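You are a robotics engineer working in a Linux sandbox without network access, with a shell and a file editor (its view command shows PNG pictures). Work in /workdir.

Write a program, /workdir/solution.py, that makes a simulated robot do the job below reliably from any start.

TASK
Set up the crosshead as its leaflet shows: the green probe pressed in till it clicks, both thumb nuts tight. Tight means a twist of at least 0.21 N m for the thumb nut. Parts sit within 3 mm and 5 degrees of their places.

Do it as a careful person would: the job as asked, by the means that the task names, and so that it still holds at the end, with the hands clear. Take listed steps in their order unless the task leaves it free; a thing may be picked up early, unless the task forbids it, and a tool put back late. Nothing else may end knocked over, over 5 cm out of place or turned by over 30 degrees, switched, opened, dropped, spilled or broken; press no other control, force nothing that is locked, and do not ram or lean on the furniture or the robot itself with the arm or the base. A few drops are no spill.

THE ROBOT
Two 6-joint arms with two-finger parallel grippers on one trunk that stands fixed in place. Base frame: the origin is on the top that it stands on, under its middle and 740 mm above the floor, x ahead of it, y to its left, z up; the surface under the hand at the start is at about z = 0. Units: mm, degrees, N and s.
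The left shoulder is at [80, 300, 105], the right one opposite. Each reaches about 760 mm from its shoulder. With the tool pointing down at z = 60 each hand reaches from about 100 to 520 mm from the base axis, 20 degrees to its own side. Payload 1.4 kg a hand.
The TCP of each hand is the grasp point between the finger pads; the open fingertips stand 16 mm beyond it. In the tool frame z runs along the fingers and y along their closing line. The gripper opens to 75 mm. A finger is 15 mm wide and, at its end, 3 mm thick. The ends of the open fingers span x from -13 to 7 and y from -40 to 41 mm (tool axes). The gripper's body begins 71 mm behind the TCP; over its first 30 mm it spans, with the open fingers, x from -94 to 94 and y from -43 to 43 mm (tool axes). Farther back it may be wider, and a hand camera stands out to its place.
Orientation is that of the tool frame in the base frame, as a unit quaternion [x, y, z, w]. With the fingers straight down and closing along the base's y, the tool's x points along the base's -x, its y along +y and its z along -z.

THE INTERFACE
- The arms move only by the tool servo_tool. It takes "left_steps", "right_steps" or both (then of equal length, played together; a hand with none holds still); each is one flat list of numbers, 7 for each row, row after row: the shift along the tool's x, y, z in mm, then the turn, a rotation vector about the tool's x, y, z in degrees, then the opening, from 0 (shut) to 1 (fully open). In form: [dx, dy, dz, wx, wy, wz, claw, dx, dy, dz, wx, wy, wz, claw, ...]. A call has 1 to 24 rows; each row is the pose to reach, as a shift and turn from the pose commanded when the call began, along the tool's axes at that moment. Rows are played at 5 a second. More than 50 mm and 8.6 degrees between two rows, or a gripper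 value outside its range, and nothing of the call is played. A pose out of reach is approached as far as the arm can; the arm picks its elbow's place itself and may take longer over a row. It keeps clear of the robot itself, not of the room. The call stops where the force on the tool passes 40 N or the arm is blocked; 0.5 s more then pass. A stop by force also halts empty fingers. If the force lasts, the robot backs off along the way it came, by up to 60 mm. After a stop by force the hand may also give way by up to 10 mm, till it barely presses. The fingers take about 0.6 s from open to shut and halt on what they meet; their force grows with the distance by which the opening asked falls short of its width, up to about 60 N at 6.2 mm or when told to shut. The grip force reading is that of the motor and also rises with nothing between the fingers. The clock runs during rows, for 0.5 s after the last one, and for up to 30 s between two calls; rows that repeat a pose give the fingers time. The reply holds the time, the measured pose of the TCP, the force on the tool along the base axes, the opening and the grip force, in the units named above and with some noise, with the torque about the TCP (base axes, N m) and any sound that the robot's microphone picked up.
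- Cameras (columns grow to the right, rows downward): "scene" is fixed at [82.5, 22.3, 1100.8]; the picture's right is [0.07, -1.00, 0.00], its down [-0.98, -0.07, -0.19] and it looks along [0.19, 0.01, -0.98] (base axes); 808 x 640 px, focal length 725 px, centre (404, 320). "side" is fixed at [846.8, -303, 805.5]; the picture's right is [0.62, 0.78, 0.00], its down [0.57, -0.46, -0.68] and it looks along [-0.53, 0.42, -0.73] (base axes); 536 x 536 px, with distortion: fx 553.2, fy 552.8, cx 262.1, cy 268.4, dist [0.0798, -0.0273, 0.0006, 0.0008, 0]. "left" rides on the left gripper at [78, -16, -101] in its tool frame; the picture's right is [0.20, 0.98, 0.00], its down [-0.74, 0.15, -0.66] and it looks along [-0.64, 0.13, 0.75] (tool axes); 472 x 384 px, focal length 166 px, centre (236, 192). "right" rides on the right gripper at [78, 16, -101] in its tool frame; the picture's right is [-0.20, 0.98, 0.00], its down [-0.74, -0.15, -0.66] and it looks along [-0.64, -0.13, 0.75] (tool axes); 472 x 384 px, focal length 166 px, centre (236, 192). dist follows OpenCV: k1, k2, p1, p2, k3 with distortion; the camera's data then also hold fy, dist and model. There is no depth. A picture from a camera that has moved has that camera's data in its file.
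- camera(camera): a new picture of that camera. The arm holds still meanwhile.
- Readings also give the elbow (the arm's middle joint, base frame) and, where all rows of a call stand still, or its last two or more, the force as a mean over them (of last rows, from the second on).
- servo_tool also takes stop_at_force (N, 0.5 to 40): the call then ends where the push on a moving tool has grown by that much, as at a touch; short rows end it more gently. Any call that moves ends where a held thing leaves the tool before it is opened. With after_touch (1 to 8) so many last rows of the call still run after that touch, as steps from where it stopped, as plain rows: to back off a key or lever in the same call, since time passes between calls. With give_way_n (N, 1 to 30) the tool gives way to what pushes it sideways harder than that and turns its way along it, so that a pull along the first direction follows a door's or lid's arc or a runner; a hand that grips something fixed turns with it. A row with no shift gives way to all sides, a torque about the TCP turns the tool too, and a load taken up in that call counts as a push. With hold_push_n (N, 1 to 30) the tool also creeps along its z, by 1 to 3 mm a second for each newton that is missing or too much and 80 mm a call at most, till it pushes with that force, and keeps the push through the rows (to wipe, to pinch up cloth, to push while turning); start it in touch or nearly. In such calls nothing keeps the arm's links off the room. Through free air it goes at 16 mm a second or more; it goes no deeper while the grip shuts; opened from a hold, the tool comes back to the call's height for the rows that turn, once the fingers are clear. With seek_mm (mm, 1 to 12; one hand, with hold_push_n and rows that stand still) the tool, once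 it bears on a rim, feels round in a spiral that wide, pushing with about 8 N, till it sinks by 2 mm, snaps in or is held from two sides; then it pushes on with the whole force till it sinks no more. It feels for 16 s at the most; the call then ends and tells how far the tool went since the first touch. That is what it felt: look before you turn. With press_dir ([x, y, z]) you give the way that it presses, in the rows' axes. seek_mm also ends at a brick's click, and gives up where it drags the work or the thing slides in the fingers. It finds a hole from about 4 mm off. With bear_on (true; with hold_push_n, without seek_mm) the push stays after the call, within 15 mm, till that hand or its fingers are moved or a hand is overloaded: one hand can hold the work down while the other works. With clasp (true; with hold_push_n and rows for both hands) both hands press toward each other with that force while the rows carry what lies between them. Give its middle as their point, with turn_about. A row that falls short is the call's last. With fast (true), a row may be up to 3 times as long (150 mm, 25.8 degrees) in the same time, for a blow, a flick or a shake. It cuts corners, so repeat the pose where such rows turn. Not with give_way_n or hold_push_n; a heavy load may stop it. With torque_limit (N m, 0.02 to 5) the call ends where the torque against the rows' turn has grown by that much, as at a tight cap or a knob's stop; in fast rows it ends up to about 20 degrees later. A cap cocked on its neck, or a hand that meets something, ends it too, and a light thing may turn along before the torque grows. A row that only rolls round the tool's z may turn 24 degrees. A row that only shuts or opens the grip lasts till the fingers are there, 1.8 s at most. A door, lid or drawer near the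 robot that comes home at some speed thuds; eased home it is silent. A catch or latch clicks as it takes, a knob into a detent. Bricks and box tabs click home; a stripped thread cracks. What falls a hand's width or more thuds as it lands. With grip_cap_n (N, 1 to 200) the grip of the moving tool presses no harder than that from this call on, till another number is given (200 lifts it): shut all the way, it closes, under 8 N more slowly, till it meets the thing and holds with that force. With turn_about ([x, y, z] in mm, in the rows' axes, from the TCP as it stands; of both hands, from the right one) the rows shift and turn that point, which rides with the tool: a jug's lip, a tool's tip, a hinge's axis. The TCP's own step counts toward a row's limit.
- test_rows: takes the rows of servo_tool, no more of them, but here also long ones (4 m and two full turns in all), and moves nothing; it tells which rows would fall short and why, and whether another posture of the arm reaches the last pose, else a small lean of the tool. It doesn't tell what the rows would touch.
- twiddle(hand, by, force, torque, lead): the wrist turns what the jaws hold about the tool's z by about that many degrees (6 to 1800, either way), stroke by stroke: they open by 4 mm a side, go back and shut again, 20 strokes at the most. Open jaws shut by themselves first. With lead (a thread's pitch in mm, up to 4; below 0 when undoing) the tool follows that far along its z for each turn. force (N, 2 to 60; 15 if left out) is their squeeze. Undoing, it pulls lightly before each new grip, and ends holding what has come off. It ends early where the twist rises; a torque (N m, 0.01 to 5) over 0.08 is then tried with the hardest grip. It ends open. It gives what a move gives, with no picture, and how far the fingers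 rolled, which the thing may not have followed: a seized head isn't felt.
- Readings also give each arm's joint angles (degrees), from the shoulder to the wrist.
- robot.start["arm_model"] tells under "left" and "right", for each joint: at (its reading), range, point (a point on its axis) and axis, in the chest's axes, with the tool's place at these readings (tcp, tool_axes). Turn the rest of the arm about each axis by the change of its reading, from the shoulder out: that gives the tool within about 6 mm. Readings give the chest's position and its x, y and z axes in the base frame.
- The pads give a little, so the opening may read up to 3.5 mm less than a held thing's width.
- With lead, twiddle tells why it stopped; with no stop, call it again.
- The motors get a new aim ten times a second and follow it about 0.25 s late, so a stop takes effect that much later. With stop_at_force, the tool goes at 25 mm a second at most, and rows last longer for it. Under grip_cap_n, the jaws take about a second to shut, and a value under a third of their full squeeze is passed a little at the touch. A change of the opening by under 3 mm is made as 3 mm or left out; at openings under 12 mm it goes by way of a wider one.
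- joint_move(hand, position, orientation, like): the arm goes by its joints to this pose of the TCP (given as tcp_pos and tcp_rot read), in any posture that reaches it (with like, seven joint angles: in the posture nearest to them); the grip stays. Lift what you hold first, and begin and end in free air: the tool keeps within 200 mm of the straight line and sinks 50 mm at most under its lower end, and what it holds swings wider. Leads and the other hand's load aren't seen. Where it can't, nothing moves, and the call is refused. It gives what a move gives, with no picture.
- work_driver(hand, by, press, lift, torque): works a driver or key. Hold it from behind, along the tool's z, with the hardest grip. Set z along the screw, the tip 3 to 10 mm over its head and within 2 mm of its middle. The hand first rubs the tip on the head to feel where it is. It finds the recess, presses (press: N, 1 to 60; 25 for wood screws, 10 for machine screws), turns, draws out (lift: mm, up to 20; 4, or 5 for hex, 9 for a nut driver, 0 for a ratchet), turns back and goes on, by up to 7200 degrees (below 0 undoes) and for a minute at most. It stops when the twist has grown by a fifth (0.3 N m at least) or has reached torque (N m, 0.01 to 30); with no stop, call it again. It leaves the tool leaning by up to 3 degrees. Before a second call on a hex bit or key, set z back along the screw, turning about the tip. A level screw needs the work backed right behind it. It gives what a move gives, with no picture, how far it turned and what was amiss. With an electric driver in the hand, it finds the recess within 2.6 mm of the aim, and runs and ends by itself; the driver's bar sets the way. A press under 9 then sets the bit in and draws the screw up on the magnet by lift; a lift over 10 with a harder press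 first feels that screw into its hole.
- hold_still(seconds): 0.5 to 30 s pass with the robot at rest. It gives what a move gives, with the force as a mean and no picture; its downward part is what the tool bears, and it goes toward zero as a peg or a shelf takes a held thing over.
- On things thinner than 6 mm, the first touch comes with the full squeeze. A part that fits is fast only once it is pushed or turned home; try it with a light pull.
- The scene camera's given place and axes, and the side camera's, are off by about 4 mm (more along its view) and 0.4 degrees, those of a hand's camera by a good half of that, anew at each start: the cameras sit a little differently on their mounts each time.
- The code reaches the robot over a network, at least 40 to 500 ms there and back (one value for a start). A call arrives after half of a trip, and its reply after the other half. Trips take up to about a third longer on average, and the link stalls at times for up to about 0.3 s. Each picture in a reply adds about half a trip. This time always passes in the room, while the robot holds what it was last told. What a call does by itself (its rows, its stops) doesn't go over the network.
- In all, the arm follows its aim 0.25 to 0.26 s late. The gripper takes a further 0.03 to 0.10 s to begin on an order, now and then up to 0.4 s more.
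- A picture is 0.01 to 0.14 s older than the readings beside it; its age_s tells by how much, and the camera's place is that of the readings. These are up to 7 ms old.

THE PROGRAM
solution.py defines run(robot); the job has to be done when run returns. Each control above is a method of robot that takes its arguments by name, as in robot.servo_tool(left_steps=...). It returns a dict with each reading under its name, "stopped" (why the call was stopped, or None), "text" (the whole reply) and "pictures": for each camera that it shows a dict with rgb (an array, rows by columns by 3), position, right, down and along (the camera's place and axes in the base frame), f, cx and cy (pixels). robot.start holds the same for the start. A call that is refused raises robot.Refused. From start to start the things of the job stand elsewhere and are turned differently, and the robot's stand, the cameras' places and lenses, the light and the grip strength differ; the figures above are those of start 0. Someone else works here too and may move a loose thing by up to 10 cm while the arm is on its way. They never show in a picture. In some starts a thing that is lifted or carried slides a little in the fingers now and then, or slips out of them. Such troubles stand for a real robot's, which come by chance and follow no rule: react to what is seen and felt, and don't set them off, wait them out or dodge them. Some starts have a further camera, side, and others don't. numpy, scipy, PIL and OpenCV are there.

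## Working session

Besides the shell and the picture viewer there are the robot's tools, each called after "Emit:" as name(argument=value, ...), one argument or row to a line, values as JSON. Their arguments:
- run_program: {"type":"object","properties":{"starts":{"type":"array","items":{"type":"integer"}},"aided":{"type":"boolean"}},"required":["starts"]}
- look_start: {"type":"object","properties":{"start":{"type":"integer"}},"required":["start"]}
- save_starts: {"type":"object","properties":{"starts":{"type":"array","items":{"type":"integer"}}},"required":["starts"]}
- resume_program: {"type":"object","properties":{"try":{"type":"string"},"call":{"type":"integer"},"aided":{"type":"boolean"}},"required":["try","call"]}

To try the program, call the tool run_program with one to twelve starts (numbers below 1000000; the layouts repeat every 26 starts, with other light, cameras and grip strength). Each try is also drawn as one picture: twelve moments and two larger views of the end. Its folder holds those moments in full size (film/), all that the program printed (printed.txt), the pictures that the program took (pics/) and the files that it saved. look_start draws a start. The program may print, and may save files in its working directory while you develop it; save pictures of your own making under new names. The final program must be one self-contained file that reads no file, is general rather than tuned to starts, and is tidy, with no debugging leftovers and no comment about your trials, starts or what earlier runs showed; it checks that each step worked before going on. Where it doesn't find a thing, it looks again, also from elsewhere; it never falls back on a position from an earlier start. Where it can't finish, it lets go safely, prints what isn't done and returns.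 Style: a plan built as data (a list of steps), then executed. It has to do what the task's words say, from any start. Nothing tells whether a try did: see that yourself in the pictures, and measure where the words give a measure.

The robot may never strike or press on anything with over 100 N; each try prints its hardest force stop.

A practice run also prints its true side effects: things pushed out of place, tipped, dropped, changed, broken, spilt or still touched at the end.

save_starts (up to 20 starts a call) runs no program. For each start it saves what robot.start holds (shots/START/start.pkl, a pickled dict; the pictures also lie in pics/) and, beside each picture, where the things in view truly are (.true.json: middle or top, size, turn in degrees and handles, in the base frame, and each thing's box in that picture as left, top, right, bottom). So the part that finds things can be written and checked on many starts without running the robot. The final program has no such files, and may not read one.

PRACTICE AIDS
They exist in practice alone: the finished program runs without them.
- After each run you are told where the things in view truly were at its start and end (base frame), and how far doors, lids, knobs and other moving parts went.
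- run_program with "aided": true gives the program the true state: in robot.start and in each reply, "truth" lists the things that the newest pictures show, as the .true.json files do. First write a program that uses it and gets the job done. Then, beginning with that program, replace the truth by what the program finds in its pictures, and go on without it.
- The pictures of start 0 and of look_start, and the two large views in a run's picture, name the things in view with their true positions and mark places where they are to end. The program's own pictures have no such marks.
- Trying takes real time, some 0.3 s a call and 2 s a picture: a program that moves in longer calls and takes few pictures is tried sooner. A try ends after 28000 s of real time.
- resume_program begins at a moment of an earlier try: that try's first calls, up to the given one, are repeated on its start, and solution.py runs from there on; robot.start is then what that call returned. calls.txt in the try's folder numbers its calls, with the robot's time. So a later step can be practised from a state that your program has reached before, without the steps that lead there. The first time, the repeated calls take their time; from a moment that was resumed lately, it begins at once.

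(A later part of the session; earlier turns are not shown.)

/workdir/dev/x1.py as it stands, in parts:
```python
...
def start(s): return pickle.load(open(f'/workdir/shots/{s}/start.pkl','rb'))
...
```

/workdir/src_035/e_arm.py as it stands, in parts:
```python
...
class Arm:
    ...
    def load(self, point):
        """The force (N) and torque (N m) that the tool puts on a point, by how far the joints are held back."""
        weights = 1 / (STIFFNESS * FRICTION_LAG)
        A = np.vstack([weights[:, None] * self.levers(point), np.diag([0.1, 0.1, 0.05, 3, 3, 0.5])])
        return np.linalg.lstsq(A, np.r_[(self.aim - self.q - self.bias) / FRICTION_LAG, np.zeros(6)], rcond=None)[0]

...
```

```bash
cd /workdir; cat src/h_work.py src/e_arm.py
```

```text
# ---------------------------------------------------------------- seating parts and turning nuts

PECKS = [(0, 0), (0, 0), (1.8, 0), (-1.8, 0), (0, 1.4), (0, -1.4), (3.6, 0), (-3.6, 0),
         (1.8, 1.4), (-1.8, -1.4), (1.8, -1.4), (-1.8, 1.4)]
CLICKS = {"snap", "click"}
PITCH = 1.25    # of the studs' thread
NUT_GRIP = 7.0  # how much lower than for carrying a nut is gripped for turning
TIGHT = 0.45    # N m, well over the least that is asked, as it is felt through the joints


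@dataclass(frozen=True)
class Seat:
    """Where a part belongs in the block's frame. The other heights count from there."""

    kind: str
    place: tuple
    entry: float       # where the part meets its hole or stud
    rise: float        # where it hangs clear over everything
    rest: float = 0.0  # where it comes to rest before it is pressed or screwed home

    def frame(self, block):
        return block @ flat(*self.place[:2], 90, self.place[2])


@dataclass
class Hold:
    """A way to move a part: the arm, the tool's pose in the part's frame, and the part's stance at either end."""

    cost: float
    arm: Arm
    thing: Thing
    grip: np.ndarray
    take: np.ndarray
    put: np.ndarray = None


class Insertion:
    """Brings a held part over its seat, finds the way in by light touches, and pushes it home."""

    def __init__(self, job, seat, hold):
        self.job, self.seat, self.arm, self.block = job, seat, hold.arm, job.block.T
        self.turn = pose(seat.frame(self.block)[:3, :3].T @ hold.put[:3, :3])
        self.drift = np.array([2.3 * hold.grip[0, 2], 0])  # a part that lands slides on, as the wrist gives

    @property
    def frame(self):
        return self.seat.frame(self.block) @ self.turn

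    @property
    def foot(self):
        return carry(inverse(self.frame), self.arm.foot)

    def aim(self, x, y, height):
        return self.frame @ flat(x, y, 0, height) @ inverse(self.arm.grip)

    def look(self, learn=False):
        if self.arm.guessing:
            raise Trouble(f"the hand met something over the {self.seat.kind}'s seat")
        view, self.block = self.job.see_block(self.arm, learn)
        return view

    def touch(self, spot, reach):
        """Comes down on a spot near the seat's axis, and follows the part down for as long as it sinks."""
        arm, seat, (x, y) = self.arm, self.seat, spot - self.drift
        if self.foot[2] < seat.entry + 2:
            arm.line(self.aim(*self.foot[:2], seat.entry + 5), 6, free=False)
        if norm(self.foot[:2] - (x, y)) > 1.5:
            arm.line(self.aim(x, y, seat.entry + 5))
        arm.settle(self.aim(x, y, seat.entry + 2.5), arm.grip[:3, 3])
        dbg("above", x, y, self.foot - seat.entry * UP)
        arm.line(self.aim(x, y, seat.entry - reach), 2, free=False)
        dbg("peck", self.foot - seat.entry * UP, arm.load(arm.foot))
        if self.foot[2] > seat.entry - 1:
            self.drift = np.clip(self.drift + 0.4 * (self.foot[:2] - spot - 0.4 * self.drift), -2.5, 2.5)
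        for _ in range(8):
            before = self.foot[2]
            if seat.rest + 1 < before < seat.entry - 3.5:
                stride = min(2 * (seat.entry - before), 20)
                arm.line(self.aim(*self.foot[:2], max(before - stride, seat.rest - 3)), 4, free=False)
            if before - self.foot[2] < 2:
                arm.bear(arm.foot, 5)
            dbg("sank", self.foot - seat.entry * UP, arm.load(arm.foot))
            if before - self.foot[2] < 0.7 or self.foot[2] < seat.rest - 8 or arm.guessing:
                break

    def run(self):
        """Ends with the part home, or so far in that it slides home once it is let go."""
        job, seat, arm = self.job, self.seat, self.arm
        job.travel(arm, self.aim(0, 0, seat.rise))
        job.check_grip(arm, self.look(learn=True))
        arm.line(self.aim(0, 0, seat.entry + 4), 4)
        self.look()
        # A shallow seat shows only by feel: against the height felt in the touch before, the first one beside it.
        shallow, gauged = seat.entry - seat.rest < 4, False
        home = max(min(seat.rest + 3.5, (seat.rest + seat.entry) / 2), seat.entry - 7)
        for count, spot in enumerate(np.array([(0, 4.2)] * shallow + PECKS, float)):
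            self.touch(spot, 3.5 if count else 4.5)
            sank = gauged and self.foot[2] < seat.entry - 0.4
            view = self.look()
            dbg("stopped at", self.foot, self.drift)
            if self.foot[2] < seat.rest - 6:
                raise Trouble(f"the {seat.kind} finds nothing to rest on")
            if sank if shallow else self.foot[2] < home:
                arm.bear(arm.foot, 1)
                return
            gauged = abs(self.foot[2] - seat.entry) < 5
            job.check_grip(arm, view, self.frame[2, 3] + seat.entry + 0.7 if gauged else None)
            gauged &= abs(self.foot[2] - seat.entry - 0.7) < 0.3
            dbg("slid", self.foot - seat.entry * UP)
        raise Trouble(f"the {seat.kind} does not go in")


class Wrench:
    """A hand that stands over a nut and turns it in strokes about the upright, between two headings."""

    def __init__(self, arm, place, tilt, first, last):
        self.arm, self.place, self.tilt, self.first, self.last = arm, place, tilt, first, last
        self.middle, self.gripped = (first + last) / 2, False

    @property
    def heading(self):
        return self.middle + wrap(bearing(self.arm.pose[:, 1]) - 90 - self.middle)

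    @property
    def twist(self):
        return -self.arm.load(self.place)[5]

    def swing(self, heading, pace):
        headings = np.linspace(self.heading, heading, int(abs(heading - self.heading) / pace) + 2)[1:]
        return self.arm.follow(self.arm.posture(grasp("nut", self.place, self.tilt, headings)), free=False, fast=True)

    def swing_open(self, heading):
        self.arm.set_opening(46)
        self.arm.anchor()
        if self.swing(heading, 22):
            raise Trouble("the hand met something by the nut")

    def regrip(self, force):
        """Lets go, swings back, by whole flats of the nut if it can, and grips; returns whether it has the nut."""
        back = self.first + 2 - self.heading
        heading = self.heading + (back // 45 * 45 if self.gripped and back > 45 else back - 2)
        self.swing_open(heading)
        self.arm.settle(grasp("nut", self.place, self.tilt, heading), tolerance=1.5)
        self.gripped = True
        self.arm.set_opening(0, grip_cap_n=force)
        return 25 < self.arm.width < 32

    def turn(self, degrees, pace):
        """Turns clockwise as far as asked or as the stroke goes; returns how far."""
        before = self.heading
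        self.swing(max(before - degrees, self.last), pace)
        return before - self.heading

    def tighten(self, drag):
        """One stroke with the full grip; returns whether the twist beyond the joints' drag came to stay high."""
        if not self.regrip(200):
            raise Trouble("the fingers missed the nut")
        twists = [0.13] * 3
        while self.heading > self.last + 3 and min(twists[-3:]) < TIGHT and len(twists) < 150:
            if max(twists[-2:]) < 0.1:
                self.turn(12, 4)
            else:
                self.arm.bear(self.place, 0, drag + min(twists[-1] + 0.3, TIGHT + 0.2), rows=2)
            if self.arm.guessing:
                return twists[-1] > 0.75 * TIGHT
            twists.append(self.twist - drag)
            dbg("twist", self.heading, self.arm.width, twists[-1], self.arm.reply[self.arm.side + "_wrist_torque"][2])
        self.arm.bear(self.place)
        return min(twists[-3:]) >= TIGHT

    def leave(self):
        self.swing_open(self.middle)
        self.arm.withdraw(30)
# ---------------------------------------------------------------- moving an arm

FRICTION_LAG = 0.2  # degrees by which a joint trails its command
STIFFNESS = np.radians([80, 80, 80, 10, 10, 10])  # N m for each degree between a joint and its command
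MIDDLE = np.array([30.0, 5, 85, 70, 90, 0])
SAG = np.array([0, 0.015, 0.008, 0, -0.012, 0])  # share by which a joint truly turns more than its motor
MODEL_SPREAD = np.array([2.0] * 6 + [8, 8, 4, 0.7, 0.7, 1] + [0.25] * 3 + [0.005, 0.01, 0.01, 0.01, 0.01, 0.005])


class Trouble(Exception):
    """A step did not go as planned."""


@dataclass
class Sighting:
    """A thing's pose in the hand camera's frame, kept for calibrating the arm."""

    q: np.ndarray
    landmark: Thing
    seen: np.ndarray
    weight: np.ndarray


class Arm:
    """One arm. Postures are the motors' angles; poses are where the tool truly is."""

    def __init__(self, robot, side):
        self.robot, self.side, self.chain = robot, side, Chain(robot.start, side)
        self.offsets, self.gains, self.stand, self.sightings = np.zeros(6), 1 + SAG, np.eye(4), []
        self.bias, self.strain = np.zeros(6), np.zeros(6)
        self.opening, self.held, self.grip, self.sounds = OPENING, None, None, set()
        self.failures = []
        self.read(robot.start)
        self.aim, self.guessing = self.q, False
        self.mount = self.given_mount = inverse(self.pose) @ camera_pose(robot.start["pictures"][side])

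    def read(self, reply):
        self.reply = reply
        given = pose(Rotation.from_quat(reply[f"{self.side}_tcp_rot"]).as_matrix(), reply[f"{self.side}_tcp_pos"])
        q = np.array(reply[f"{self.side}_joint angles"])[MOVING_JOINTS]
        back = inverse(self.chain.forward(q))
        J = untwist(back @ self.chain.forward(q + 0.01 * np.eye(6))).T / 0.01
        self.q = q + np.linalg.solve(J.T @ J + np.eye(6), J.T @ untwist(back @ given))
        self.width = reply[f"{self.side}_width"]
        self.listen(reply)
        self.force = np.array(reply.get(f"{self.side}_mean force", reply[f"{self.side}_contact_force"]))

    def listen(self, reply):
        self.sounds |= set(re.findall("[a-z]+", str(reply.get("heard", ""))))

    @property
    def pose(self):
        return self.forward(self.q)

    @property
    def foot(self):
        """The middle of the held part's underside."""
        return carry(self.pose, self.grip[:3, 3])

    @property
    def doubt(self):
        """The extra room that the arm needs while it is hardly calibrated."""
        return max(28 - 14 * len(self.sightings), 0)

    def joints(self, q):
        """The joints' true angles for the motors' angles."""
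        return MIDDLE + (q - MIDDLE) * self.gains + self.offsets

    def forward(self, q):
        return self.stand @ self.chain.forward(self.joints(q))

    def posture(self, T):
        return MIDDLE + (self.chain.backward(inverse(self.stand) @ T) - self.offsets - MIDDLE) / self.gains

    def spheres(self, q, opening, load=None):
        """Spheres round the forearm, the hand and points that it carries, for many postures."""
        _, elbow, wrist, T = self.chain.links(self.joints(q))
        local = Jaws(opening).spheres(self.chain.sign)
        if load is not None:
            local = np.vstack([local, np.c_[load, np.zeros(len(load))]])
        hand = local[:, :3] @ np.swapaxes(T[..., :3, :3], -1, -2) + T[..., None, :3, 3]
        fore = elbow[..., None, :] + np.linspace(0, 1, 5)[:, None] * (wrist - elbow)[..., None, :]
        centres = carry(self.stand, np.concatenate([hand, fore], -2))
        radii = np.broadcast_to(np.r_[local[:, 3], [48] * 5][:, None], centres.shape[:-1] + (1,))
        return np.concatenate([centres, radii], -1)

    def body(self, q):
        """The spheres of the arm with its fingers and its load as they are now."""
        if self.held:
            return self.spheres(q, self.width, carry(self.grip, self.held.shape.hull))
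        return self.spheres(q, self.opening)

    def rows(self, aims):
        rows = untwist(inverse(self.chain.forward(self.aim)) @ self.chain.forward(aims))
        return {f"{self.side}_steps": np.c_[rows, np.full(len(rows), self.opening / OPENING)].ravel().tolist()}

    def reaches(self, T):
        """Whether the robot lets the hand come down to a pose, with a little to spare."""
        inward = unit((self.chain.base - T[:3, 3]) * (1, 1, 0))
        q = self.posture(np.array([raised(T, 50), raised(T, 25), T, shifted(T, 4 * (inward - UP))])) + self.bias
        if self.chain.self_gap(q).min() > 35:
            return True
        aims = np.vstack([np.linspace(self.aim, q[0], 12)[1:-1], q])
        return not np.isnan(aims).any() and "fall short" not in self.robot.test_rows(**self.rows(aims))["text"]

    def paced(self, aims, pace):
        """The postures, with more put between those that lie too far apart for one row."""
        aims = np.vstack([self.aim, aims])
        poses = self.chain.forward(aims)
        steps = untwist(inverse(poses[:-1]) @ poses[1:])
        counts = np.maximum(norm(steps[:, :3], axis=1) / 44, norm(steps[:, 3:], axis=1) / 8) // pace + 1
        return np.vstack([np.linspace(a, b, int(count) + 1)[1:] for a, b, count in zip(aims, aims[1:], counts)])

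    def play(self, aims, **options):
        """Commands the motors through postures; returns why the robot stopped, if it did."""
        if np.isnan(aims).any():
            raise Trouble(f"the {self.side} arm does not reach there")
        aims = self.paced(np.clip(aims, *(self.chain.range + [[0.3], [-0.3]])), 3 if options.get("fast") else 1)
        for first in range(0, len(aims), 24):
            chunk = aims[first:first + 24]
            self.read(self.robot.servo_tool(**self.rows(chunk), **options))
            self.aim = chunk[-1]
            if stop := self.reply["stopped"] or next((key for key in self.reply if "out of reach" in key), None):
                self.aim, self.strain, self.guessing = self.q + self.bias, np.zeros(6), True
                if self.held and "left the tool" in stop:
                    kind, self.held = self.held.kind, None
                    raise Trouble(f"the {kind} slipped out of the fingers")
                return stop
        return None

    def anchor(self):
        """After a stop the command is only guessed; a move in joint space that goes nowhere makes it known again."""
        if not self.guessing:
            return
        self.aim = self.q + self.bias
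        T = self.chain.forward(self.aim)
        with contextlib.suppress(self.robot.Refused):
            self.read(self.robot.joint_move(
                hand=self.side, position=T[:3, 3].tolist(), like=np.insert(self.aim, 2, 0).tolist(),
                orientation=Rotation.from_matrix(T[:3, :3]).as_quat().tolist()))
            self.guessing = False
        dbg("anchored", self.guessing, self.q, self.aim)

    def follow(self, postures, free=True, **options):
        """Runs through postures, leading each joint by what friction and load hold it back."""
        aims = []
        for step, q in zip(np.diff([self.q, *postures], axis=0), postures):
            self.strain = np.clip(self.strain + 0.7 * step, -FRICTION_LAG, FRICTION_LAG)
            aims.append(q + self.bias + self.strain)
        stop = self.play(aims, **options)
        if free and not stop and not self.guessing and self.chain.slack(aims[-1]) > 0.5:
            self.bias = np.clip(self.bias + 0.6 * (postures[-1] - self.q), -2, 2)
        return stop

    def sweep(self, waypoints):
        """Moves smoothly through postures in free air."""
        self.anchor()
        corners, bias = np.array([self.q, *waypoints]), self.bias
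        fine = np.vstack([np.linspace(a, b, 40, endpoint=False) for a, b in zip(corners, corners[1:])] + [corners[-1]])
        poses = self.chain.forward(fine)
        steps = untwist(inverse(poses[:-1]) @ poses[1:])
        rows = np.r_[0, np.cumsum(np.maximum(norm(steps[:, :3], axis=1) / 36, norm(steps[:, 3:], axis=1) / 7.5))]
        ticks = np.arange(1, int(rows[-1]) + 4)
        speeds = np.minimum(np.minimum(ticks / 2, ticks[::-1] / 3), 1)
        marks = np.cumsum(speeds) / speeds.sum() * rows[-1]
        stop = self.follow(np.array([np.interp(marks, rows, joint) for joint in fine.T]).T)
        dbg("swept", self.side, self.q, self.aim - self.q, self.pose[:3, 3] - self.forward(corners[-1])[:3, 3], self.held is not None)
        lag = corners[-1] - self.q
        if np.abs(lag).max() > (2 if stop else 4):
            self.bias, low, high = bias, self.chain.low, self.chain.high
            stalled = (np.abs(lag) > 4) & ((np.abs(lag) > 3).sum() == 1)
            self.chain.high = np.where(stalled & (lag > 0) & (self.q > high - 16), np.minimum(self.q, high), high)
            self.chain.low = np.where(stalled & (lag < 0) & (self.q < low + 16), np.maximum(self.q, low), low)
            raise Trouble(f"the {self.side} arm fell short: {stop or 'it was held back'}")

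    def line(self, T, step=10.0, rest=0, **options):
        """Moves the tool straight to a pose, by `step` mm a row."""
        start = self.pose
        d = untwist(inverse(start) @ T)
        count = int(max(norm(d[:3]) / step, norm(d[3:]) / 5)) + 1
        poses = np.array([between(start, T, min(k / count, 1)) for k in range(1, count + 1 + rest)])
        return self.follow(self.posture(poses), **options)

    def withdraw(self, height):
        """Raises the fingertips straight up, leaning the hand outward as far as the joints need it."""
        tip = carry(self.pose, TIP * UP)
        across = unit(np.cross(tip - self.chain.base, UP))
        leans = Rotation.from_rotvec(np.arange(0, 31, 2.0)[:, None] * across, degrees=True).as_matrix()
        poses = np.array([raised(turned(self.pose, R, tip), height) for R in leans])
        able = self.chain.slack(self.posture(poses)) > min(2.5, self.chain.slack(self.q) - 0.5)
        if able.any():
            self.line(poses[able.argmax()], 8)
        elif height > 12:
            self.withdraw(height - 10)

    def settle(self, T, point=(0, 0, TIP), tolerance=0.8):
        """Repeats a move until a point of the tool lies about where the pose puts it."""
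        bias = self.bias
        for tries_left in range(4, -1, -1):
            miss = norm((carry(self.pose, point) - carry(T, point)) * (1, 1, 0.6))
            if miss < (tolerance * (1.6 - 0.15 * tries_left) if tries_left else 3.5):
                return
            if not tries_left or self.line(T):
                break
        self.bias = bias
        raise Trouble(f"the {self.side} hand was held back")

    def levers(self, point):
        """How a point that rides with the tool moves (m) and turns (rad) with each joint (rad)."""
        now, moved = self.pose, self.forward(self.q + 0.01 * np.eye(6)) @ inverse(self.pose)
        turns = Rotation.from_matrix(moved[:, :3, :3]).as_rotvec()
        return np.c_[((moved @ np.r_[point, 1])[:, :3] - point) / 1000, turns] / np.radians(0.01)

    def bear(self, point, down=0.0, torque=0.0, rows=3):
        """Bears down on a point and twists clockwise about it, and lets go of all other strain."""
        aim = self.q + self.bias + self.levers(point) @ (0, 0, -down, 0, 0, -torque) / STIFFNESS
        self.strain = np.zeros(6)
        return self.play(np.linspace(self.aim, aim, max(rows, int(np.abs(aim - self.aim).max() / 2)) + 1)[1:])

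    def load(self, point):
        """The force (N) and torque (N m) that the tool puts on a point, by how far the joints are held back."""
        weights = 1 / (STIFFNESS * FRICTION_LAG)
        A = np.vstack([weights[:, None] * self.levers(point), np.diag([0.1, 0.1, 0.05, 3, 3, 0.5])])
        return np.linalg.lstsq(A, np.r_[(self.aim - self.q - self.bias) / FRICTION_LAG, np.zeros(6)], rcond=None)[0]

    def set_opening(self, opening, **options):
        self.opening = float(np.clip(opening, 0, OPENING))
        self.play([self.aim], **options)

    def look(self):
        reply = self.robot.camera(camera=self.side)
        self.listen(reply)
        return View(reply["pictures"][self.side], self.pose @ self.mount, [(Jaws(self.width), self.pose)])

    def find_mount(self, view):
        """Places the camera on the hand by where the fingertips show in its picture."""
        view.T, hiders, view.hiders = self.given_mount, view.hiders, []
        guesses = pose(p=np.array(list(itertools.product(range(-7, 8), range(-6, 7), (-4, 0, 4))), float))
        fit = search_shape(view, Fingertips(self.width), np.eye(4), np.array([3, 3, 3, 0, 0, 0]), guesses)
        if fit.agreement > 0.85:
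            self.mount = self.given_mount = inverse(fit.T) @ self.given_mount
        view.T, view.hiders = self.pose @ self.mount, hiders
        return fit.agreement > 0.85

    def calibrate(self, view, landmark, fit):
        """Fits the joints' offsets and the arm's stand to all that its camera has seen."""
        eye = carry(inverse(fit.pivot), view.T[:3, 3])
        doubt = np.linalg.inv(fit.information + 1e-3 * np.eye(6))
        doubt += np.diag([0.3] * 3 + [0.2 if landmark.kind == "block" else 30] * 3) ** 2
        doubt[:3, :3] += np.outer(eye, eye) * (0.2 / landmark.shape.radius) ** 2
        weight = np.linalg.cholesky(np.linalg.inv(doubt)).T
        self.sightings.append(Sighting(self.q, landmark, inverse(view.T) @ fit.pivot, weight))

        marks = list(dict.fromkeys(s.landmark for s in self.sightings))
        index = [marks.index(s.landmark) for s in self.sightings]
        q, seen, weights = (np.array([getattr(s, k) for s in self.sightings]) for k in ("q", "seen", "weight"))
        places = np.array([s.landmark.T for s in self.sightings])
        play = np.array([(0.01,) * 3 if m.kind == "block" else (8, 8, 0.5) for m in marks])
        foot = pose(p=self.chain.base)

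        def errors(x):
            offsets, stand, lean, gains, moves = np.split(x * np.r_[MODEL_SPREAD, play.ravel()], (6, 12, 15, 21))
            self.offsets, self.gains = offsets, 1 + SAG + gains
            self.stand, self.mount = foot @ twist(stand) @ inverse(foot), twist([0, 0, 0, *lean]) @ self.given_mount
            misses = untwist(inverse(self.forward(q) @ self.mount @ seen) @ pose(p=moves.reshape(-1, 3)[index]) @ places)
            misses = (weights @ misses[..., None])[..., 0]
            return np.r_[(misses / (1 + (misses ** 2).sum(1, keepdims=True) / 25) ** 0.25).ravel(), x]

        errors(least_squares(errors, np.zeros(len(MODEL_SPREAD) + play.size), method="lm", xtol=1e-4).x)
        view.T, view.hiders = self.pose @ self.mount, [(Jaws(self.width), self.pose)]
        if len(self.sightings) == 6:
            low, high = self.chain.range + [[-2], [2]] - self.offsets
            self.chain.low, self.chain.high = np.maximum(self.chain.low, low), np.minimum(self.chain.high, high)
```

```bash
cd /workdir; cat src/d_kinematics.py src/g_planning.py; awk '$1>=24 && $1<=33' runs/035_start11/log.txt | sed -E 's/ +/ /g; s/\[ /[/g' | cut -c1-200; sed -n 22,27p runs/035_start11/calls.txt | cut -c1-200
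```

```text
# ---------------------------------------------------------------- the arm's build

SHOULDER_OUT, UPPER_ARM, FOREARM, WRIST = 20.0, 264.0, np.array([-60.0, 0.0, 245.0]), 74.0
HAND = np.array([44.05, 0.0, 166.3])
OPENING = 75.0
MOVING_JOINTS = [0, 1, 3, 4, 5, 6]


class Chain:
    """Forward and inverse kinematics of one arm, for one posture or many."""

    def __init__(self, start, side):
        model = start["arm_model"][side]
        self.sign = float(np.sign(model["axis"][0][2]))
        self.base = np.round([*model["point"][0][:2], start["chest position"][2]])
        self.range = np.array(model["range"])[MOVING_JOINTS].T
        self.low, self.high = self.range.copy()  # as far as plans may go

    def links(self, q):
        """The shoulder, elbow and wrist points and the tool's pose."""
        q = np.moveaxis(np.asarray(q, float), -1, 0)
        turn = about(2, self.sign * q[0])
        shoulder = self.base + SHOULDER_OUT * turn[..., 0]
        elbow = shoulder + UPPER_ARM * (turn @ about(1, q[1]))[..., 2]
        wrist = elbow + turn @ about(1, q[1] + q[2]) @ FOREARM
        pitched = turn @ about(1, q[1] + q[2] + q[3])
        R = pitched @ about(0, self.sign * (q[4] - 90)) @ about(2, self.sign * q[5])
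        return shoulder, elbow, wrist, pose(R, wrist + WRIST * pitched[..., 2] + R @ HAND)

    def forward(self, q):
        return self.links(q)[3]

    def backward(self, T):
        """The joint angles for a tool pose; NaN where the arm is too short."""
        R = T[..., :3, :3]
        x, y, z = np.moveaxis(T[..., :3, 3] - R @ HAND - self.base, -1, 0)
        turn = np.degrees(np.arctan2(y, x))
        M = about(2, -turn) @ R
        yaw = np.degrees(np.arcsin(np.clip(-M[..., 1, 2], -1, 1)))
        pitch = (np.degrees(np.arctan2(M[..., 0, 2], M[..., 2, 2])) + 45) % 360 - 45
        rest = about(0, -yaw) @ about(1, -pitch) @ M
        roll = np.degrees(np.arctan2(rest[..., 1, 0], rest[..., 0, 0]))
        out = np.hypot(x, y) - SHOULDER_OUT - WRIST * np.sin(np.radians(pitch))
        up = z - WRIST * np.cos(np.radians(pitch))
        fore = norm(FOREARM)
        cosine = (out ** 2 + up ** 2 - UPPER_ARM ** 2 - fore ** 2) / (2 * UPPER_ARM * fore)
        bend = np.arccos(np.where(np.abs(cosine) < 1, cosine, np.nan))
        lean = np.degrees(np.arctan2(out, up) - np.arctan2(fore * np.sin(bend), UPPER_ARM + fore * np.cos(bend)))
        elbow = np.degrees(bend + np.arctan2(-FOREARM[0], FOREARM[2]))
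        return np.stack([self.sign * turn, lean, elbow, pitch - lean - elbow,
                         90 + self.sign * yaw, self.sign * roll], -1)

    def slack(self, q):
        """Degrees left to the nearest end of a joint's range or to a straight elbow."""
        room = np.minimum(np.minimum(q - self.low, self.high - q).min(-1), (q[..., 2] - 16) / 3)
        return np.where(np.isnan(room), -90.0, room)

    def self_gap(self, q):
        """Roughly how far the hand keeps from where the robot would halt it for its own or the parked arm."""
        shoulder, elbow, wrist, T = self.links(q)
        neighbour = self.base[:2] * (1, -1)
        gaps = [norm(wrist[..., :2] - neighbour, axis=-1) - 130]
        for x, y, z, radius in ((80, 18 * self.sign, -138, 41), (-34, 0, -82, 97)):
            centre = (T @ (x, y, z, 1))[..., :3]
            gaps += [to_segment(centre, shoulder, elbow) - radius - 35,
                     to_segment(centre, self.base * (1, 1, 0), self.base) - radius - 33,
                     norm(centre[..., :2], axis=-1) - radius, norm(centre[..., :2] - neighbour, axis=-1) - radius - 50]
        return np.min(gaps, 0)


TIP = 16.0
FINGER = np.array([(-66, -94, 13, 38), (-52, -94, 12, 30), (-40, -62, 11, 22), (-20, -38, 9, 14),
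                   (0, -20, 7.5, 7.5), (TIP, -6, 6.5, 3)])  # z, back edge, front edge, thickness
FINGER_EDGES = [((5.6, 2.7, 16), (6.1, 7.4, -12), 12), ((-5.2, 0, 16), (-19.2, 0, 0), 8),
                ((-19.2, 0, 0), (-26.9, 0, -12), 5), ((5.6, 0, 16), (5.6, 2.7, 16), 2), ((5.6, 0, 16), (-5.2, 0, 16), 4)]


class Jaws:
    """The palm and the fingers at some opening, as a shape in the tool's frame."""

    middle, reach = np.array([-35.0, 0.0, -45.0]), 110.0

    def __init__(self, opening):
        self.half = opening / 2

    @staticmethod
    def profile(z):
        return [np.interp(z, FINGER[:, 0], FINGER[:, k]) for k in (1, 2, 3)]

    def distance(self, points):
        x, y, z = np.moveaxis(points, -1, 0)
        back, front, thickness = self.profile(z)
        out = np.abs(y) - self.half
        across = np.where(z < FINGER[0, 0], np.abs(y) - 45, np.maximum(-out, out - thickness))
        return np.maximum.reduce([0.75 * (back - x), x - front, across, z - TIP, -100 - z])

    def spheres(self, camera_side):
        """Spheres (x, y, z, r) that hold the whole hand with its camera."""
        found = [(x, y, -86, 25) for x in (-76, -42, -8) for y in (-27, 0, 27)]
        found += [(6, y, -76, 12) for y in (-30, -10, 10, 30)]
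        found += [(-44, 0, -120, 38), (-44, 0, -160, 42), (74, 16 * camera_side, -105, 28)]
        found += [(x, 0.2 * x * camera_side, -114, 12) for x in (12, 30, 48)]
        for z in (14.5, 11, 6, 0, -7, -15, -25, -37, -51):
            back, front, thickness = self.profile(z)
            r = thickness / 2
            found += [(x, side * (self.half + r), z, r + (14.5 - z) / 20)
                      for x in np.linspace(back + r, front - r, 5) for side in (1, -1)]
        return np.array(found, float)


class Fingertips(Jaws):
    """The fingers' outline near their ends, as the hand's camera sees it."""

    def distance(self, points):
        return np.full(points.shape[:-1], 1e3)

    def edges(self, eye):
        points, tangents = [], []
        for (a, b, count), side in itertools.product(FINGER_EDGES, (1, -1)):
            a, b = (np.add((a, b), (0, self.half, 0)) * (1, side, 1))
            points.append(a + (np.arange(count)[:, None] + 0.5) / count * (b - a))
            tangents += [unit(b - a)] * count
        return np.vstack(points), np.array(tangents), np.zeros(len(tangents))


def tool_turn(tilt, heading):
    """The tool's axes with a level closing line, the fingers leaning by `tilt` toward `heading`."""
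    return about(2, heading) @ about(1, 180 - np.asarray(tilt, float))
# ---------------------------------------------------------------- planning grasps and ways

GRIPS = {  # width between the pads, height of the fingertips over the part's foot
    "sleeve": (54, 32), "guider": (30, 12), "ring": (54, 3), "carrier": (54, 8), "die": (32, 10.5),
    "heater": (16, 40), "probe": (14, 35), "plate": (42, 2), "collar": (22, 2), "nut": (30, 5.5)}
OTHER_GRIPS = {"heater": [(0, 0, 6)], "plate": [(x, 0, 0) for x in (-38, -20, 20, 38)]}  # shifts of the fingertips
BANKS = (0, 10, -10, 20, -20)  # tilts of the closing line, for parts that level fingers cannot get at
CRUISE_FLOOR = 70.0


def grasp(kind, place, tilt, heading):
    """The tool's pose that holds an upright part standing at a place. Leaning fingers reach past its axis."""
    R, t = tool_turn(tilt, heading), np.radians(np.asarray(tilt, float))[..., None]
    past = 6.5 * np.sign(t) * (np.cos(t) - np.cos(2 * t)) * about(2, heading)[..., 0]
    return pose(R, place + past + (GRIPS[kind][1] + 6.5 * np.abs(np.sin(t))) * UP - R @ (-1, 0, TIP))


def lying(T):
    return T[2, 2] < 0.7


def at_rest(T):
    """How a part stands once it is let go in a stance."""
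    return T if lying(T) else level(T)


def grips(kind, fine, seating, flat_out):
    """Poses of the tool in the frame of a part that it holds, and how awkward each is.

    A part that is only to be moved may be held off its middle, and from any side if it lies flat.
    The more the hand leans, the worse its camera sees a thin part meet its hole.
    """
    loose = fine and not (seating and kind == "plate")
    tilts = np.arange(-130, 131, 5.0) if flat_out else np.arange(-45, 68, 2.5) if fine else np.arange(-10, 66, 5.0)
    places = np.array([(0, 0, 0), *(OTHER_GRIPS.get(kind, ()) if loose else ())], float)
    awkward = np.abs(tilts - 10) / 10 + np.maximum(-10 - tilts, 0) / 6
    awkward += 4 * (tilts > 62) * flat_out
    awkward += np.maximum(tilts - 45, 0) / 1.2 * (seating and kind in ("heater", "probe"))
    awkward = norm(places, axis=1)[:, None] / 6 + np.minimum(awkward, 9 if flat_out else 99)
    return np.concatenate([grasp(kind, place, tilts, 0) for place in places]), awkward.ravel()


def is_round(thing):
    """Whether a thing, as it rests, looks alike from all sides."""
    return not thing.shape.boxes and not lying(thing.T)


def stances(thing, step, banks=(0,)):
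    """The part's frame, turned in each way in which the fingers can close on it; a bank tips it as they do."""
    if not is_round(thing):
        return thing.T @ pose(about(2, np.array([0.0, 180.0])))
    R = (thing.T[:3, :3] @ about(2, np.arange(0, 360, step)) @ about(0, np.array(banks, float)[:, None])).reshape(-1, 3, 3)
    waist = (GRIPS[thing.kind][1] + 8) * UP
    return pose(R, thing.place + waist - R @ waist)


def holding(stance, grip):
    """The tool's pose on a part, with the fingertips kept off the table."""
    T = stance @ grip
    lowest = (T[..., 2, :] @ np.array([(-6, 0, TIP, 1), (6.5, 0, TIP, 1)]).T).min(-1)
    return pose(p=np.maximum(2 - lowest, 0)[..., None] * UP) @ T


def lift_height(thing):
    """How far the fingers rise from a grasp to stand clear over the part, and the part over its hole."""
    return max(thing.shape.height - GRIPS[thing.kind][1], min(thing.place[2], 36)) + 14


def rate(arm, poses, opening, rise, things):
    """What it costs to work at tool poses and come to them from above; infinite where it cannot be done."""
    q = arm.posture(np.array([raised(poses, h) for h in (0, min(12, rise), (12 + rise) / 2, rise)]))
    slack = arm.chain.slack(q).min(0)
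    costs, able = np.full(slack.shape, np.inf), slack > 2
    if able.any():
        q = q[:, able]
        spheres = arm.spheres(q, opening)
        gaps, own = clearance(spheres, things), arm.chain.self_gap(q).min(0)
        gaps[0] = np.where(gaps[0] > 0, clearance(spheres[0][:, spheres[0, 0, :, 3] > 11], things), -1)
        cost = 25 / (slack[able] + 1) + np.maximum(11 - gaps.min(0), 0) + np.maximum(25 - own, 0) / 4
        cost += (np.abs(q[0, :, 5]) + np.abs(q[0, :, 4] - 90)) / 90
        costs[able] = np.where((gaps.min(0) > 0) & (gaps[0] > 3) & (own > -25), cost, np.inf)
    for failed in arm.failures:
        alike = (poses[..., :3, :3] * failed[:3, :3]).sum((-1, -2)) > 2.8
        costs += 6 * (alike & (norm(poses[..., :3, 3] - failed[:3, 3], axis=-1) < 70))
    return costs


class Site:
    """The ways in which an arm can hold a part in one place: a cost for each grip and each stance."""

    def __init__(self, arm, stands, holds, opening, rise, things):
        self.arm, self.stands, self.tools = arm, stands, holding(stands, holds[:, None])
        self.costs = rate(arm, self.tools, min(opening, OPENING), rise, things)
        self.costs += 30 * np.abs(stands[:, 2, 1])

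    def stance(self, grip):
        """The best stance for a grip; None if the robot refuses it, and then it is struck out."""
        best = self.costs[grip].argmin()
        if self.arm.reaches(self.tools[grip, best]):
            return self.stands[best]
        self.costs[grip, best] = np.inf
        return None


def cruise_postures(arm, ends):
    """Postures high over the table to pass through between two others."""
    found = []
    for q in ends:
        reach = norm((arm.chain.forward(q)[:3, 3] - arm.chain.base)[:2])
        for radius, height in itertools.product((reach, 0.5 * reach + 90, 170), (150, 220, 300)):
            R = tool_turn(np.array([0, 10, 20, 30, 45, 60]), 0)
            options = arm.chain.backward(pose(R, arm.chain.base * (1, 1, 0) + (radius, 0, height)))
            found += [(q[0], *o[1:5], q[5]) for o in options[arm.chain.slack(options) > 4][:1]]
    return found


def headroom(arm, q, things):
    """The nearest posture straight above another in which the hand has some room all round."""
    above = arm.posture(pose(p=np.arange(10, 71, 10.0)[:, None] * UP) @ arm.forward(q))
    postures = np.vstack([q, above[np.cumprod(arm.chain.slack(above) > 1.5) > 0]])
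    return postures[np.minimum(clearance(arm.body(postures), things), 13).argmax()]


def route(arm, goal, things):
    """Postures that lead the arm and what it holds to a goal, clear of the things and no farther out than needed."""
    nodes = np.array([arm.q, headroom(arm, goal, things), *cruise_postures(arm, (arm.q, goal))])
    poses = arm.forward(nodes)
    lengths = np.maximum(np.abs(nodes[:, None] - nodes).max(-1), norm(poses[:, None, :3, 3] - poses[:, :3, 3], axis=-1) / 4)
    at_ends = np.minimum(clearance(arm.body(nodes[:2]), things), arm.chain.self_gap(nodes[:2]))
    farthest = max(norm((poses[:2, :3, 3] - arm.chain.base)[:, :2], axis=1).max() + 30, 360)

    @functools.lru_cache(maxsize=None)
    def room(i, j, doubt):
        q = np.linspace(nodes[i], nodes[j], int(lengths[i, j] / 2.5) + 2)
        spheres, tool = arm.body(q), arm.forward(q)[:, None, :3, 3]
        away = norm(tool - poses[:2, :3, 3], axis=-1)
        aside = norm((tool - poses[:2, :3, 3])[..., :2], axis=-1).min(1)
        if ((spheres[..., 2] - spheres[..., 3]).min(1) < np.minimum(aside - 10, CRUISE_FLOOR)).any():
            return -1.0
        if norm((tool - arm.chain.base)[..., :2], axis=-1).max() > farthest:
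            return -1.0
        gaps = np.minimum(clearance(spheres + (0, 0, 0, doubt), things), arm.chain.self_gap(q))
        return np.where(gaps < (at_ends - doubt - 2 + away / 8).min(1), gaps, 40).min()

    ways = [(0, *via, 1) for count in range(3) for via in itertools.permutations(range(2, len(nodes)), count)]
    ways.sort(key=lambda way: sum(lengths[leg] + 3 for leg in zip(way, way[1:])))
    for doubt, margin in ((arm.doubt, 24), (0, 24), (0, 14), (0, 6)):
        for way in ways:
            if all(room(*leg, doubt) > margin for leg in zip(way, way[1:])):
                return [*nodes[list(way[1:])], goal]
    raise Trouble(f"no clear way for the {arm.side} arm")
24 t66 swept left [40.73 32.58 47.91 74.72 43.01 -76.47] [-0.17 0.36 -0.47 5.71 -0.44 -0.02] [14.68 -12.28 7.32] False
24 t66 TROUBLE the left arm fell short: it was held back
27 t73 swept left [85.94 13.48 78.59 51.2 135.5 52.67] [0.13 -0.32 -0.17 0.11 0.03 0.16] [-0.98 -2.48 0.51] False
28 t73 #10 locate block agree 0.94 n 240
28 t73 calibrated left True [-1.59 0.66 2.04 6.35 -1.94 0.27] [-0.07 0.31 0.81 -0.07 -0.58 -0.11] [38.1 3.49 1.01 0.2 -0.35 0.4 ] [77.21 -16.34 -96.69]
29 t76 swept left [58.57 -4.61 101.21 26.63 73.93 -15.2 ] [-0.11 -0.31 0.24 -0.26 -0.27 -0.35] [0.62 -0.57 2.26] False
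30 t76 #11 locate block agree 0.93 n 230
30 t76 calibrated left True [-1.58 0.83 1.69 6.43 -1.96 0.43] [-0.03 0.28 0.66 -0.34 -0.47 -0.13] [38.09 4.81 1.11 0.37 -0.35 0.39] [77.15 -16.34 -96.74]
31 t79 swept left [60.79 17.28 63.18 55.32 90.62 -1.3 ] [0.17 0.55 -0.88 0.64 0.36 0.26] [-1.5 -0.13 0.62] False
32 t79 #12 locate block agree 0.95 n 230
32 t79 calibrated left True [-1.29 0.55 1.14 7.23 -1.87 0.92] [0.34 0.3 0.09 -0.35 -0.41 0.15] [42.43 5.9 -2.89 0.6 -0.5 0.32] [76.95 -16.42 -96.89]
33 t81 swept left [71.81 4.54 99.68 20.84 114.23 20.39] [0.2 -0.56 0.24 -0.02 0.31 0.02] [0.4 -2.13 -0.71] False
22 60.3 s servo_tool
23 60.5 s camera
24 65.9 s servo_tool
25 66.8 s servo_tool
26 68.6 s servo_tool
27 73.0 s servo_tool
```

```bash
cd /workdir; python -c "
import pickle;s=pickle.load(open('shots/11/start.pkl','rb'));print(s['arm_model']['left']['range'])"; grep -h "fell short" runs/03[2-5]_*/log.txt | cut -c1-150; grep -h -B1 "fell short" runs/03[2-5]_*/log.txt | grep swept| sed -E 's/ +/ /g; s/\[ /[/g'| cut -c1-170; p(){ echo "== $1"; awk -v a=$2 -v b=$3 '$1>=a && $1<=b' runs/035_start$1/log.txt | grep -v -E "calibrated|locate block|swept|TRUTH" | sed -E 's/ +/ /g; s/\[ /[/g' | cut -c1-110; }; p 18 392 470
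```

```text
[[-148.0, 173.0], [-88.0, 118.0], [0.0, 0.0], [2.0, 175.0], [-88.0, 88.0], [2.0, 178.0], [-118.0, 118.0]]
23 t57 TROUBLE the left arm fell short: None
35 t90 TROUBLE the left arm fell short: None
47 t124 TROUBLE the left arm fell short: None
59 t159 TROUBLE the left arm fell short: None
71 t193 TROUBLE the left arm fell short: None
83 t227 TROUBLE the left arm fell short: None
95 t261 TROUBLE the left arm fell short: None
96 t153 TROUBLE the left arm fell short: None
5 t19 TROUBLE the left arm fell short: stopped in row 22 (left hand): the arm was blocked; the commanded pose is now the measured one
9 t32 TROUBLE the left arm fell short: stopped in row 22 (left hand): the arm was blocked; the commanded pose is now the measured one
32 t91 TROUBLE the left arm fell short: it was held back
106 t226 TROUBLE the left arm fell short: it was held back
114 t252 TROUBLE the left arm fell short: it was held back
122 t281 TROUBLE the left arm fell short: it was held back
130 t309 TROUBLE the left arm fell short: it was held back
139 t336 TROUBLE the left arm fell short: it was held back
149 t366 TROUBLE the left arm fell short: it was held back
157 t394 TROUBLE the left arm fell short: it was held back
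506 t701 TROUBLE the left arm fell short: left hand out of reach, approached as far as the arm can
510 t705 TROUBLE the left arm fell short: left hand out of reach, approached as far as the arm can
514 t708 TROUBLE the left arm fell short: left hand out of reach, approached as far as the arm can
24 t66 TROUBLE the left arm fell short: it was held back
23 t57 swept left [40.6 40.01 47.75 73.16 40.45 -74.14] [-0.13 -0.21 -0.5 7.55 -0.27 -0.24] [18.87 -18.71 1.63] False
35 t90 swept left [40.47 39.35 48.46 73.39 40.73 -73.94] [-0.01 0.07 -0.4 7.82 -0.31 -0.24] [17.64 -15.38 2.7 ] False
47 t124 swept left [40.53 39.69 47.88 73.38 40.81 -73.69] [-0.06 0.1 -0.47 8.28 -0.45 -0.37] [18.66 -16.68 2.78] False
59 t159 swept left [40.11 39.44 48.28 73.38 40.11 -74.25] [-0.1 0.43 -0.83 8.16 -0.2 -0.32] [19.56 -14.84 3.97] False
71 t193 swept left [40.57 39.11 48.97 73.48 40.48 -73.69] [-0.06 0.37 -1.16 7.95 0. -0.37] [14.93 -14.96 2.31] False
83 t227 swept left [40.38 39.7 47.57 73.27 40.64 -74.04] [-0.1 0.26 -0.62 8.47 -0.23 -0.3 ] [20.46 -16.99 4.79] False
95 t261 swept left [40.78 40.14 47.18 73.22 40.93 -73.6 ] [-0.16 -0.26 0.28 8.21 -0.24 -0.37] [19.27 -19.61 2.74] False
96 t153 swept left [1.54 -8.1 110.69 80.18 80.52 105.68] [-0.02 1.15 -0.06 -6.89 -1.38 0.31] [-29.45 3.32 0.94] True
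5 t19 swept left [0.04 -14.69 56.85 -29.94 90.97 0.94] [0.53 0.14 -0.11 0.43 0.13 0.66] [2.88 1.97 -0.32] False
9 t32 swept left [0.51 -14.27 56.02 -29.2 90.55 2.09] [0.95 0.23 -0.28 0.44 0.25 1.68] [4.5 -1.47 0.52] False
32 t91 swept left [41.06 32.66 46.5 74.57 44.11 -75. ] [-0.19 0.24 0.19 6.2 -0.45 -0.15] [18.75 -13.4 8.32] False
106 t226 swept left [6.72 47.08 48.79 73.92 58.94 81.93] [-0.14 0. -0.25 6.65 -0.34 -0.02] [17.02 -8.61 -0.94] False
114 t252 swept left [6.08 47.15 50.7 74.09 59.74 82.78] [-0.04 0.57 -1.86 8.37 -0.45 -0.05] [13.67 -1.39 -11.42] False
122 t281 swept left [6.7 47.48 49.94 74.07 59.55 83.58] [-0.11 0.32 -1.58 8.39 -0.17 -0.18] [14.83 -7.02 -10.3 ] False
130 t309 swept left [5.81 47.36 50.58 74.03 59.49 83.09] [0.29 0.66 -2.42 8.43 -0.35 -0. ] [15.21 0.18 -11.88] False
139 t336 swept left [7.96 47.09 48.86 74. 62.87 85.18] [0.09 0.3 -1.14 8.74 -0.12 0.07] [16.54 -10.34 -9.7 ] False
149 t366 swept left [8.7 46.77 47.3 73.82 65.15 86.08] [0.14 0.52 -0.38 9.29 0.03 0.34] [20.95 -11.8 -4.78] False
157 t394 swept left [5.75 47.77 49.81 73.96 59.26 83.21] [0.05 0.04 -1.46 8.5 -0.5 -0.19] [17.97 0.04 -11.14] False
506 t701 swept left [-61.92 -31.92 82.8 65.49 90.71 0.2 ] [0.07 0.15 -0.39 0.5 0.19 0.11] [62.17 50.29 70.47] False
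510 t705 swept left [-61.95 -31.85 82.59 65.77 90.78 0.21] [0.07 0.15 -0.39 0.5 0.19 0.11] [61.64 49.89 70.58] False
514 t708 swept left [-61.91 -31.7 82.45 66.09 90.9 0.2 ] [0.07 0.15 -0.39 0.5 0.19 0.11] [61.37 49.74 69.81] False
24 t66 swept left [40.73 32.58 47.91 74.72 43.01 -76.47] [-0.17 0.36 -0.47 5.71 -0.44 -0.02] [14.68 -12.28 7.32] False
== 18
392 t537 STATE 16 call 392
392 t537 hold plate left 7.40 tilt 45 [3.89 0. 5.89] -112 -90 bank 0.00
398 t553 #124 locate plate agree 0.82 n 120
398 t553 sighted plate [155.83 -208.54 -1.27] [156.58 -207.24 -0.08] 0.80
400 t555 #125 locate plate agree 0.75 n 119
400 t555 sighted plate [154.47 -210.56 -1.2 ] [155.3 -208.58 -0.12] 0.66
403 t558 at grasp [0.22 -0.24 -0.11 0.02 -0.05 0. ] [1.3 -0.9 1.7]
404 t559 shut 41.30 60.30 [0.87 -0.07 -0.02 0.06 -0.14 0.02] [0.63 0.03 0.81]
406 t560 #126 grip plate agree 0.79 n 115
409 t565 #129 grip plate agree 0.71 n 106
416 t570 above -1.63 0.00 [-1.48 -0.04 1.48]
417 t572 peck [-0.17 -1.26 -0.32] [0.4 0.9 -1.15 -0.37 0.01 -0.04]
418 t573 sank [-2.24 -0.78 -2.7 ] [0.52 -1.03 -4. 0.35 0.19 -0.06]
419 t574 sank [-2.42 -0.56 -2.52] [-0.24 0.27 -5.42 -0.19 -0.04 0.06]
420 t574 stopped at [-1.94 1.17 28.45] [1.3 -0.51]
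420 t574 #132 grip plate agree 0.72 n 106
420 t574 slid [-1.7 1.14 -0.59]
423 t577 above -1.30 0.51 [-2.1 0.95 1.89]
424 t578 peck [-1.18 0.07 0.62] [-0.12 -0.41 -2.05 -0.3 -0.09 0.11]
425 t580 sank [-2.68 0.23 -1.02] [-0.3 0.54 -5.56 -0.37 -0.04 0.06]
426 t581 sank [-2.22 -0.86 -1.21] [0.41 0.2 -4.98 -0.05 0.09 -0.03]
427 t581 stopped at [-2.85 -0.45 28.23] [0.62 -0.4 ]
427 t581 #134 grip plate agree 0.70 n 106
427 t581 slid [-2.54 -0.46 -0.85]
430 t584 above 1.18 0.40 [0.92 0.18 1.74]
431 t585 peck [1.03 0.14 1.41] [-0.58 -0.56 -1.29 -0.16 -0.12 0.17]
432 t586 sank [-0.48 0.7 -0.4 ] [-0.05 0.1 -5. -0.11 0.01 -0.02]
433 t587 sank [-0.45 0.67 -0.64] [-0.4 0.49 -5.42 -0.22 -0.1 0.07]
434 t587 stopped at [-0.08 0.71 28.08] [0.21 -0.28]
434 t587 #136 grip plate agree 0.74 n 105
434 t587 slid [-0.15 0.79 -0.93]
440 t592 above -2.01 0.28 [-2.77 -0.6 4.99]
441 t594 peck [-0.68 1.16 0.84] [-0.21 0.82 -2.15 -0.56 -0.1 0.06]
442 t595 sank [-0.88 0.02 -0.05] [0.92 -0.15 -4.56 0.1 0.22 -0.14]
443 t596 sank [-0.53 -0.56 -0.23] [0.39 0.19 -4.92 -0.02 0.08 -0.07]
444 t596 stopped at [-0.86 -0.17 28.38] [0.62 0.23]
444 t596 #138 grip plate agree 0.75 n 105
444 t596 slid [-0.75 -0.17 -0.6 ]
446 t598 above -0.62 1.17 [-0.57 1.37 1.7 ]
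447 t600 peck [-0.55 0.46 1.17] [0.4 -0.3 -0.91 -0.07 0.04 -0. ]
448 t601 sank [-2.78 1.08 -0.58] [-0.45 -0.1 -5.25 -0.16 -0.07 0.1 ]
449 t602 sank [-2.4 0.25 -1.32] [-0.07 0.77 -5.35 -0.27 -0.04 0.01]
450 t603 sank [-2.2 -0.35 -1.1 ] [0.24 -0.02 -4.99 0.01 0.05 -0.02]
451 t603 stopped at [-2.04 -1.12 28.07] [0.3 -0.18]
451 t603 #140 grip plate agree 0.73 n 105
451 t603 slid [-2.04 -1.06 -1. ]
457 t608 above -0.30 -1.22 [-0.18 -1.99 1.35]
458 t610 peck [0.51 -0.83 0.3 ] [-1.14 1.33 -2.36 -0.83 -0.26 0.24]
459 t611 sank [-0.71 0.21 -0.75] [-1.02 0.89 -6.04 -0.55 -0.2 0.17]
460 t612 sank [0.15 -1.54 -0.59] [0.28 0.56 -5.31 -0.18 0.02 -0.02]
461 t612 stopped at [-0.23 -0.68 28.18] [0.46 0.08]
461 t612 #142 grip plate agree 0.75 n 105
461 t612 slid [-0.2 -0.66 -0.75]
466 t617 above 3.14 -0.08 [3.34 -1.84 1.02]
467 t618 peck [2.68 -0.87 1.2 ] [1.35 -1.12 -0.13 0.28 0.29 -0.2 ]
468 t619 sank [1.98 -1.16 -0.48] [0.72 -0.09 -4.53 0.05 0.21 -0.11]
469 t620 sank [1.18 -1.52 -1.36] [0.46 -0.38 -4.63 0.12 0.12 -0.06]
470 t622 sank [1.17 -1.32 -1.26] [-0.07 0.01 -5.03 -0.01 -0.02 0. ]
```

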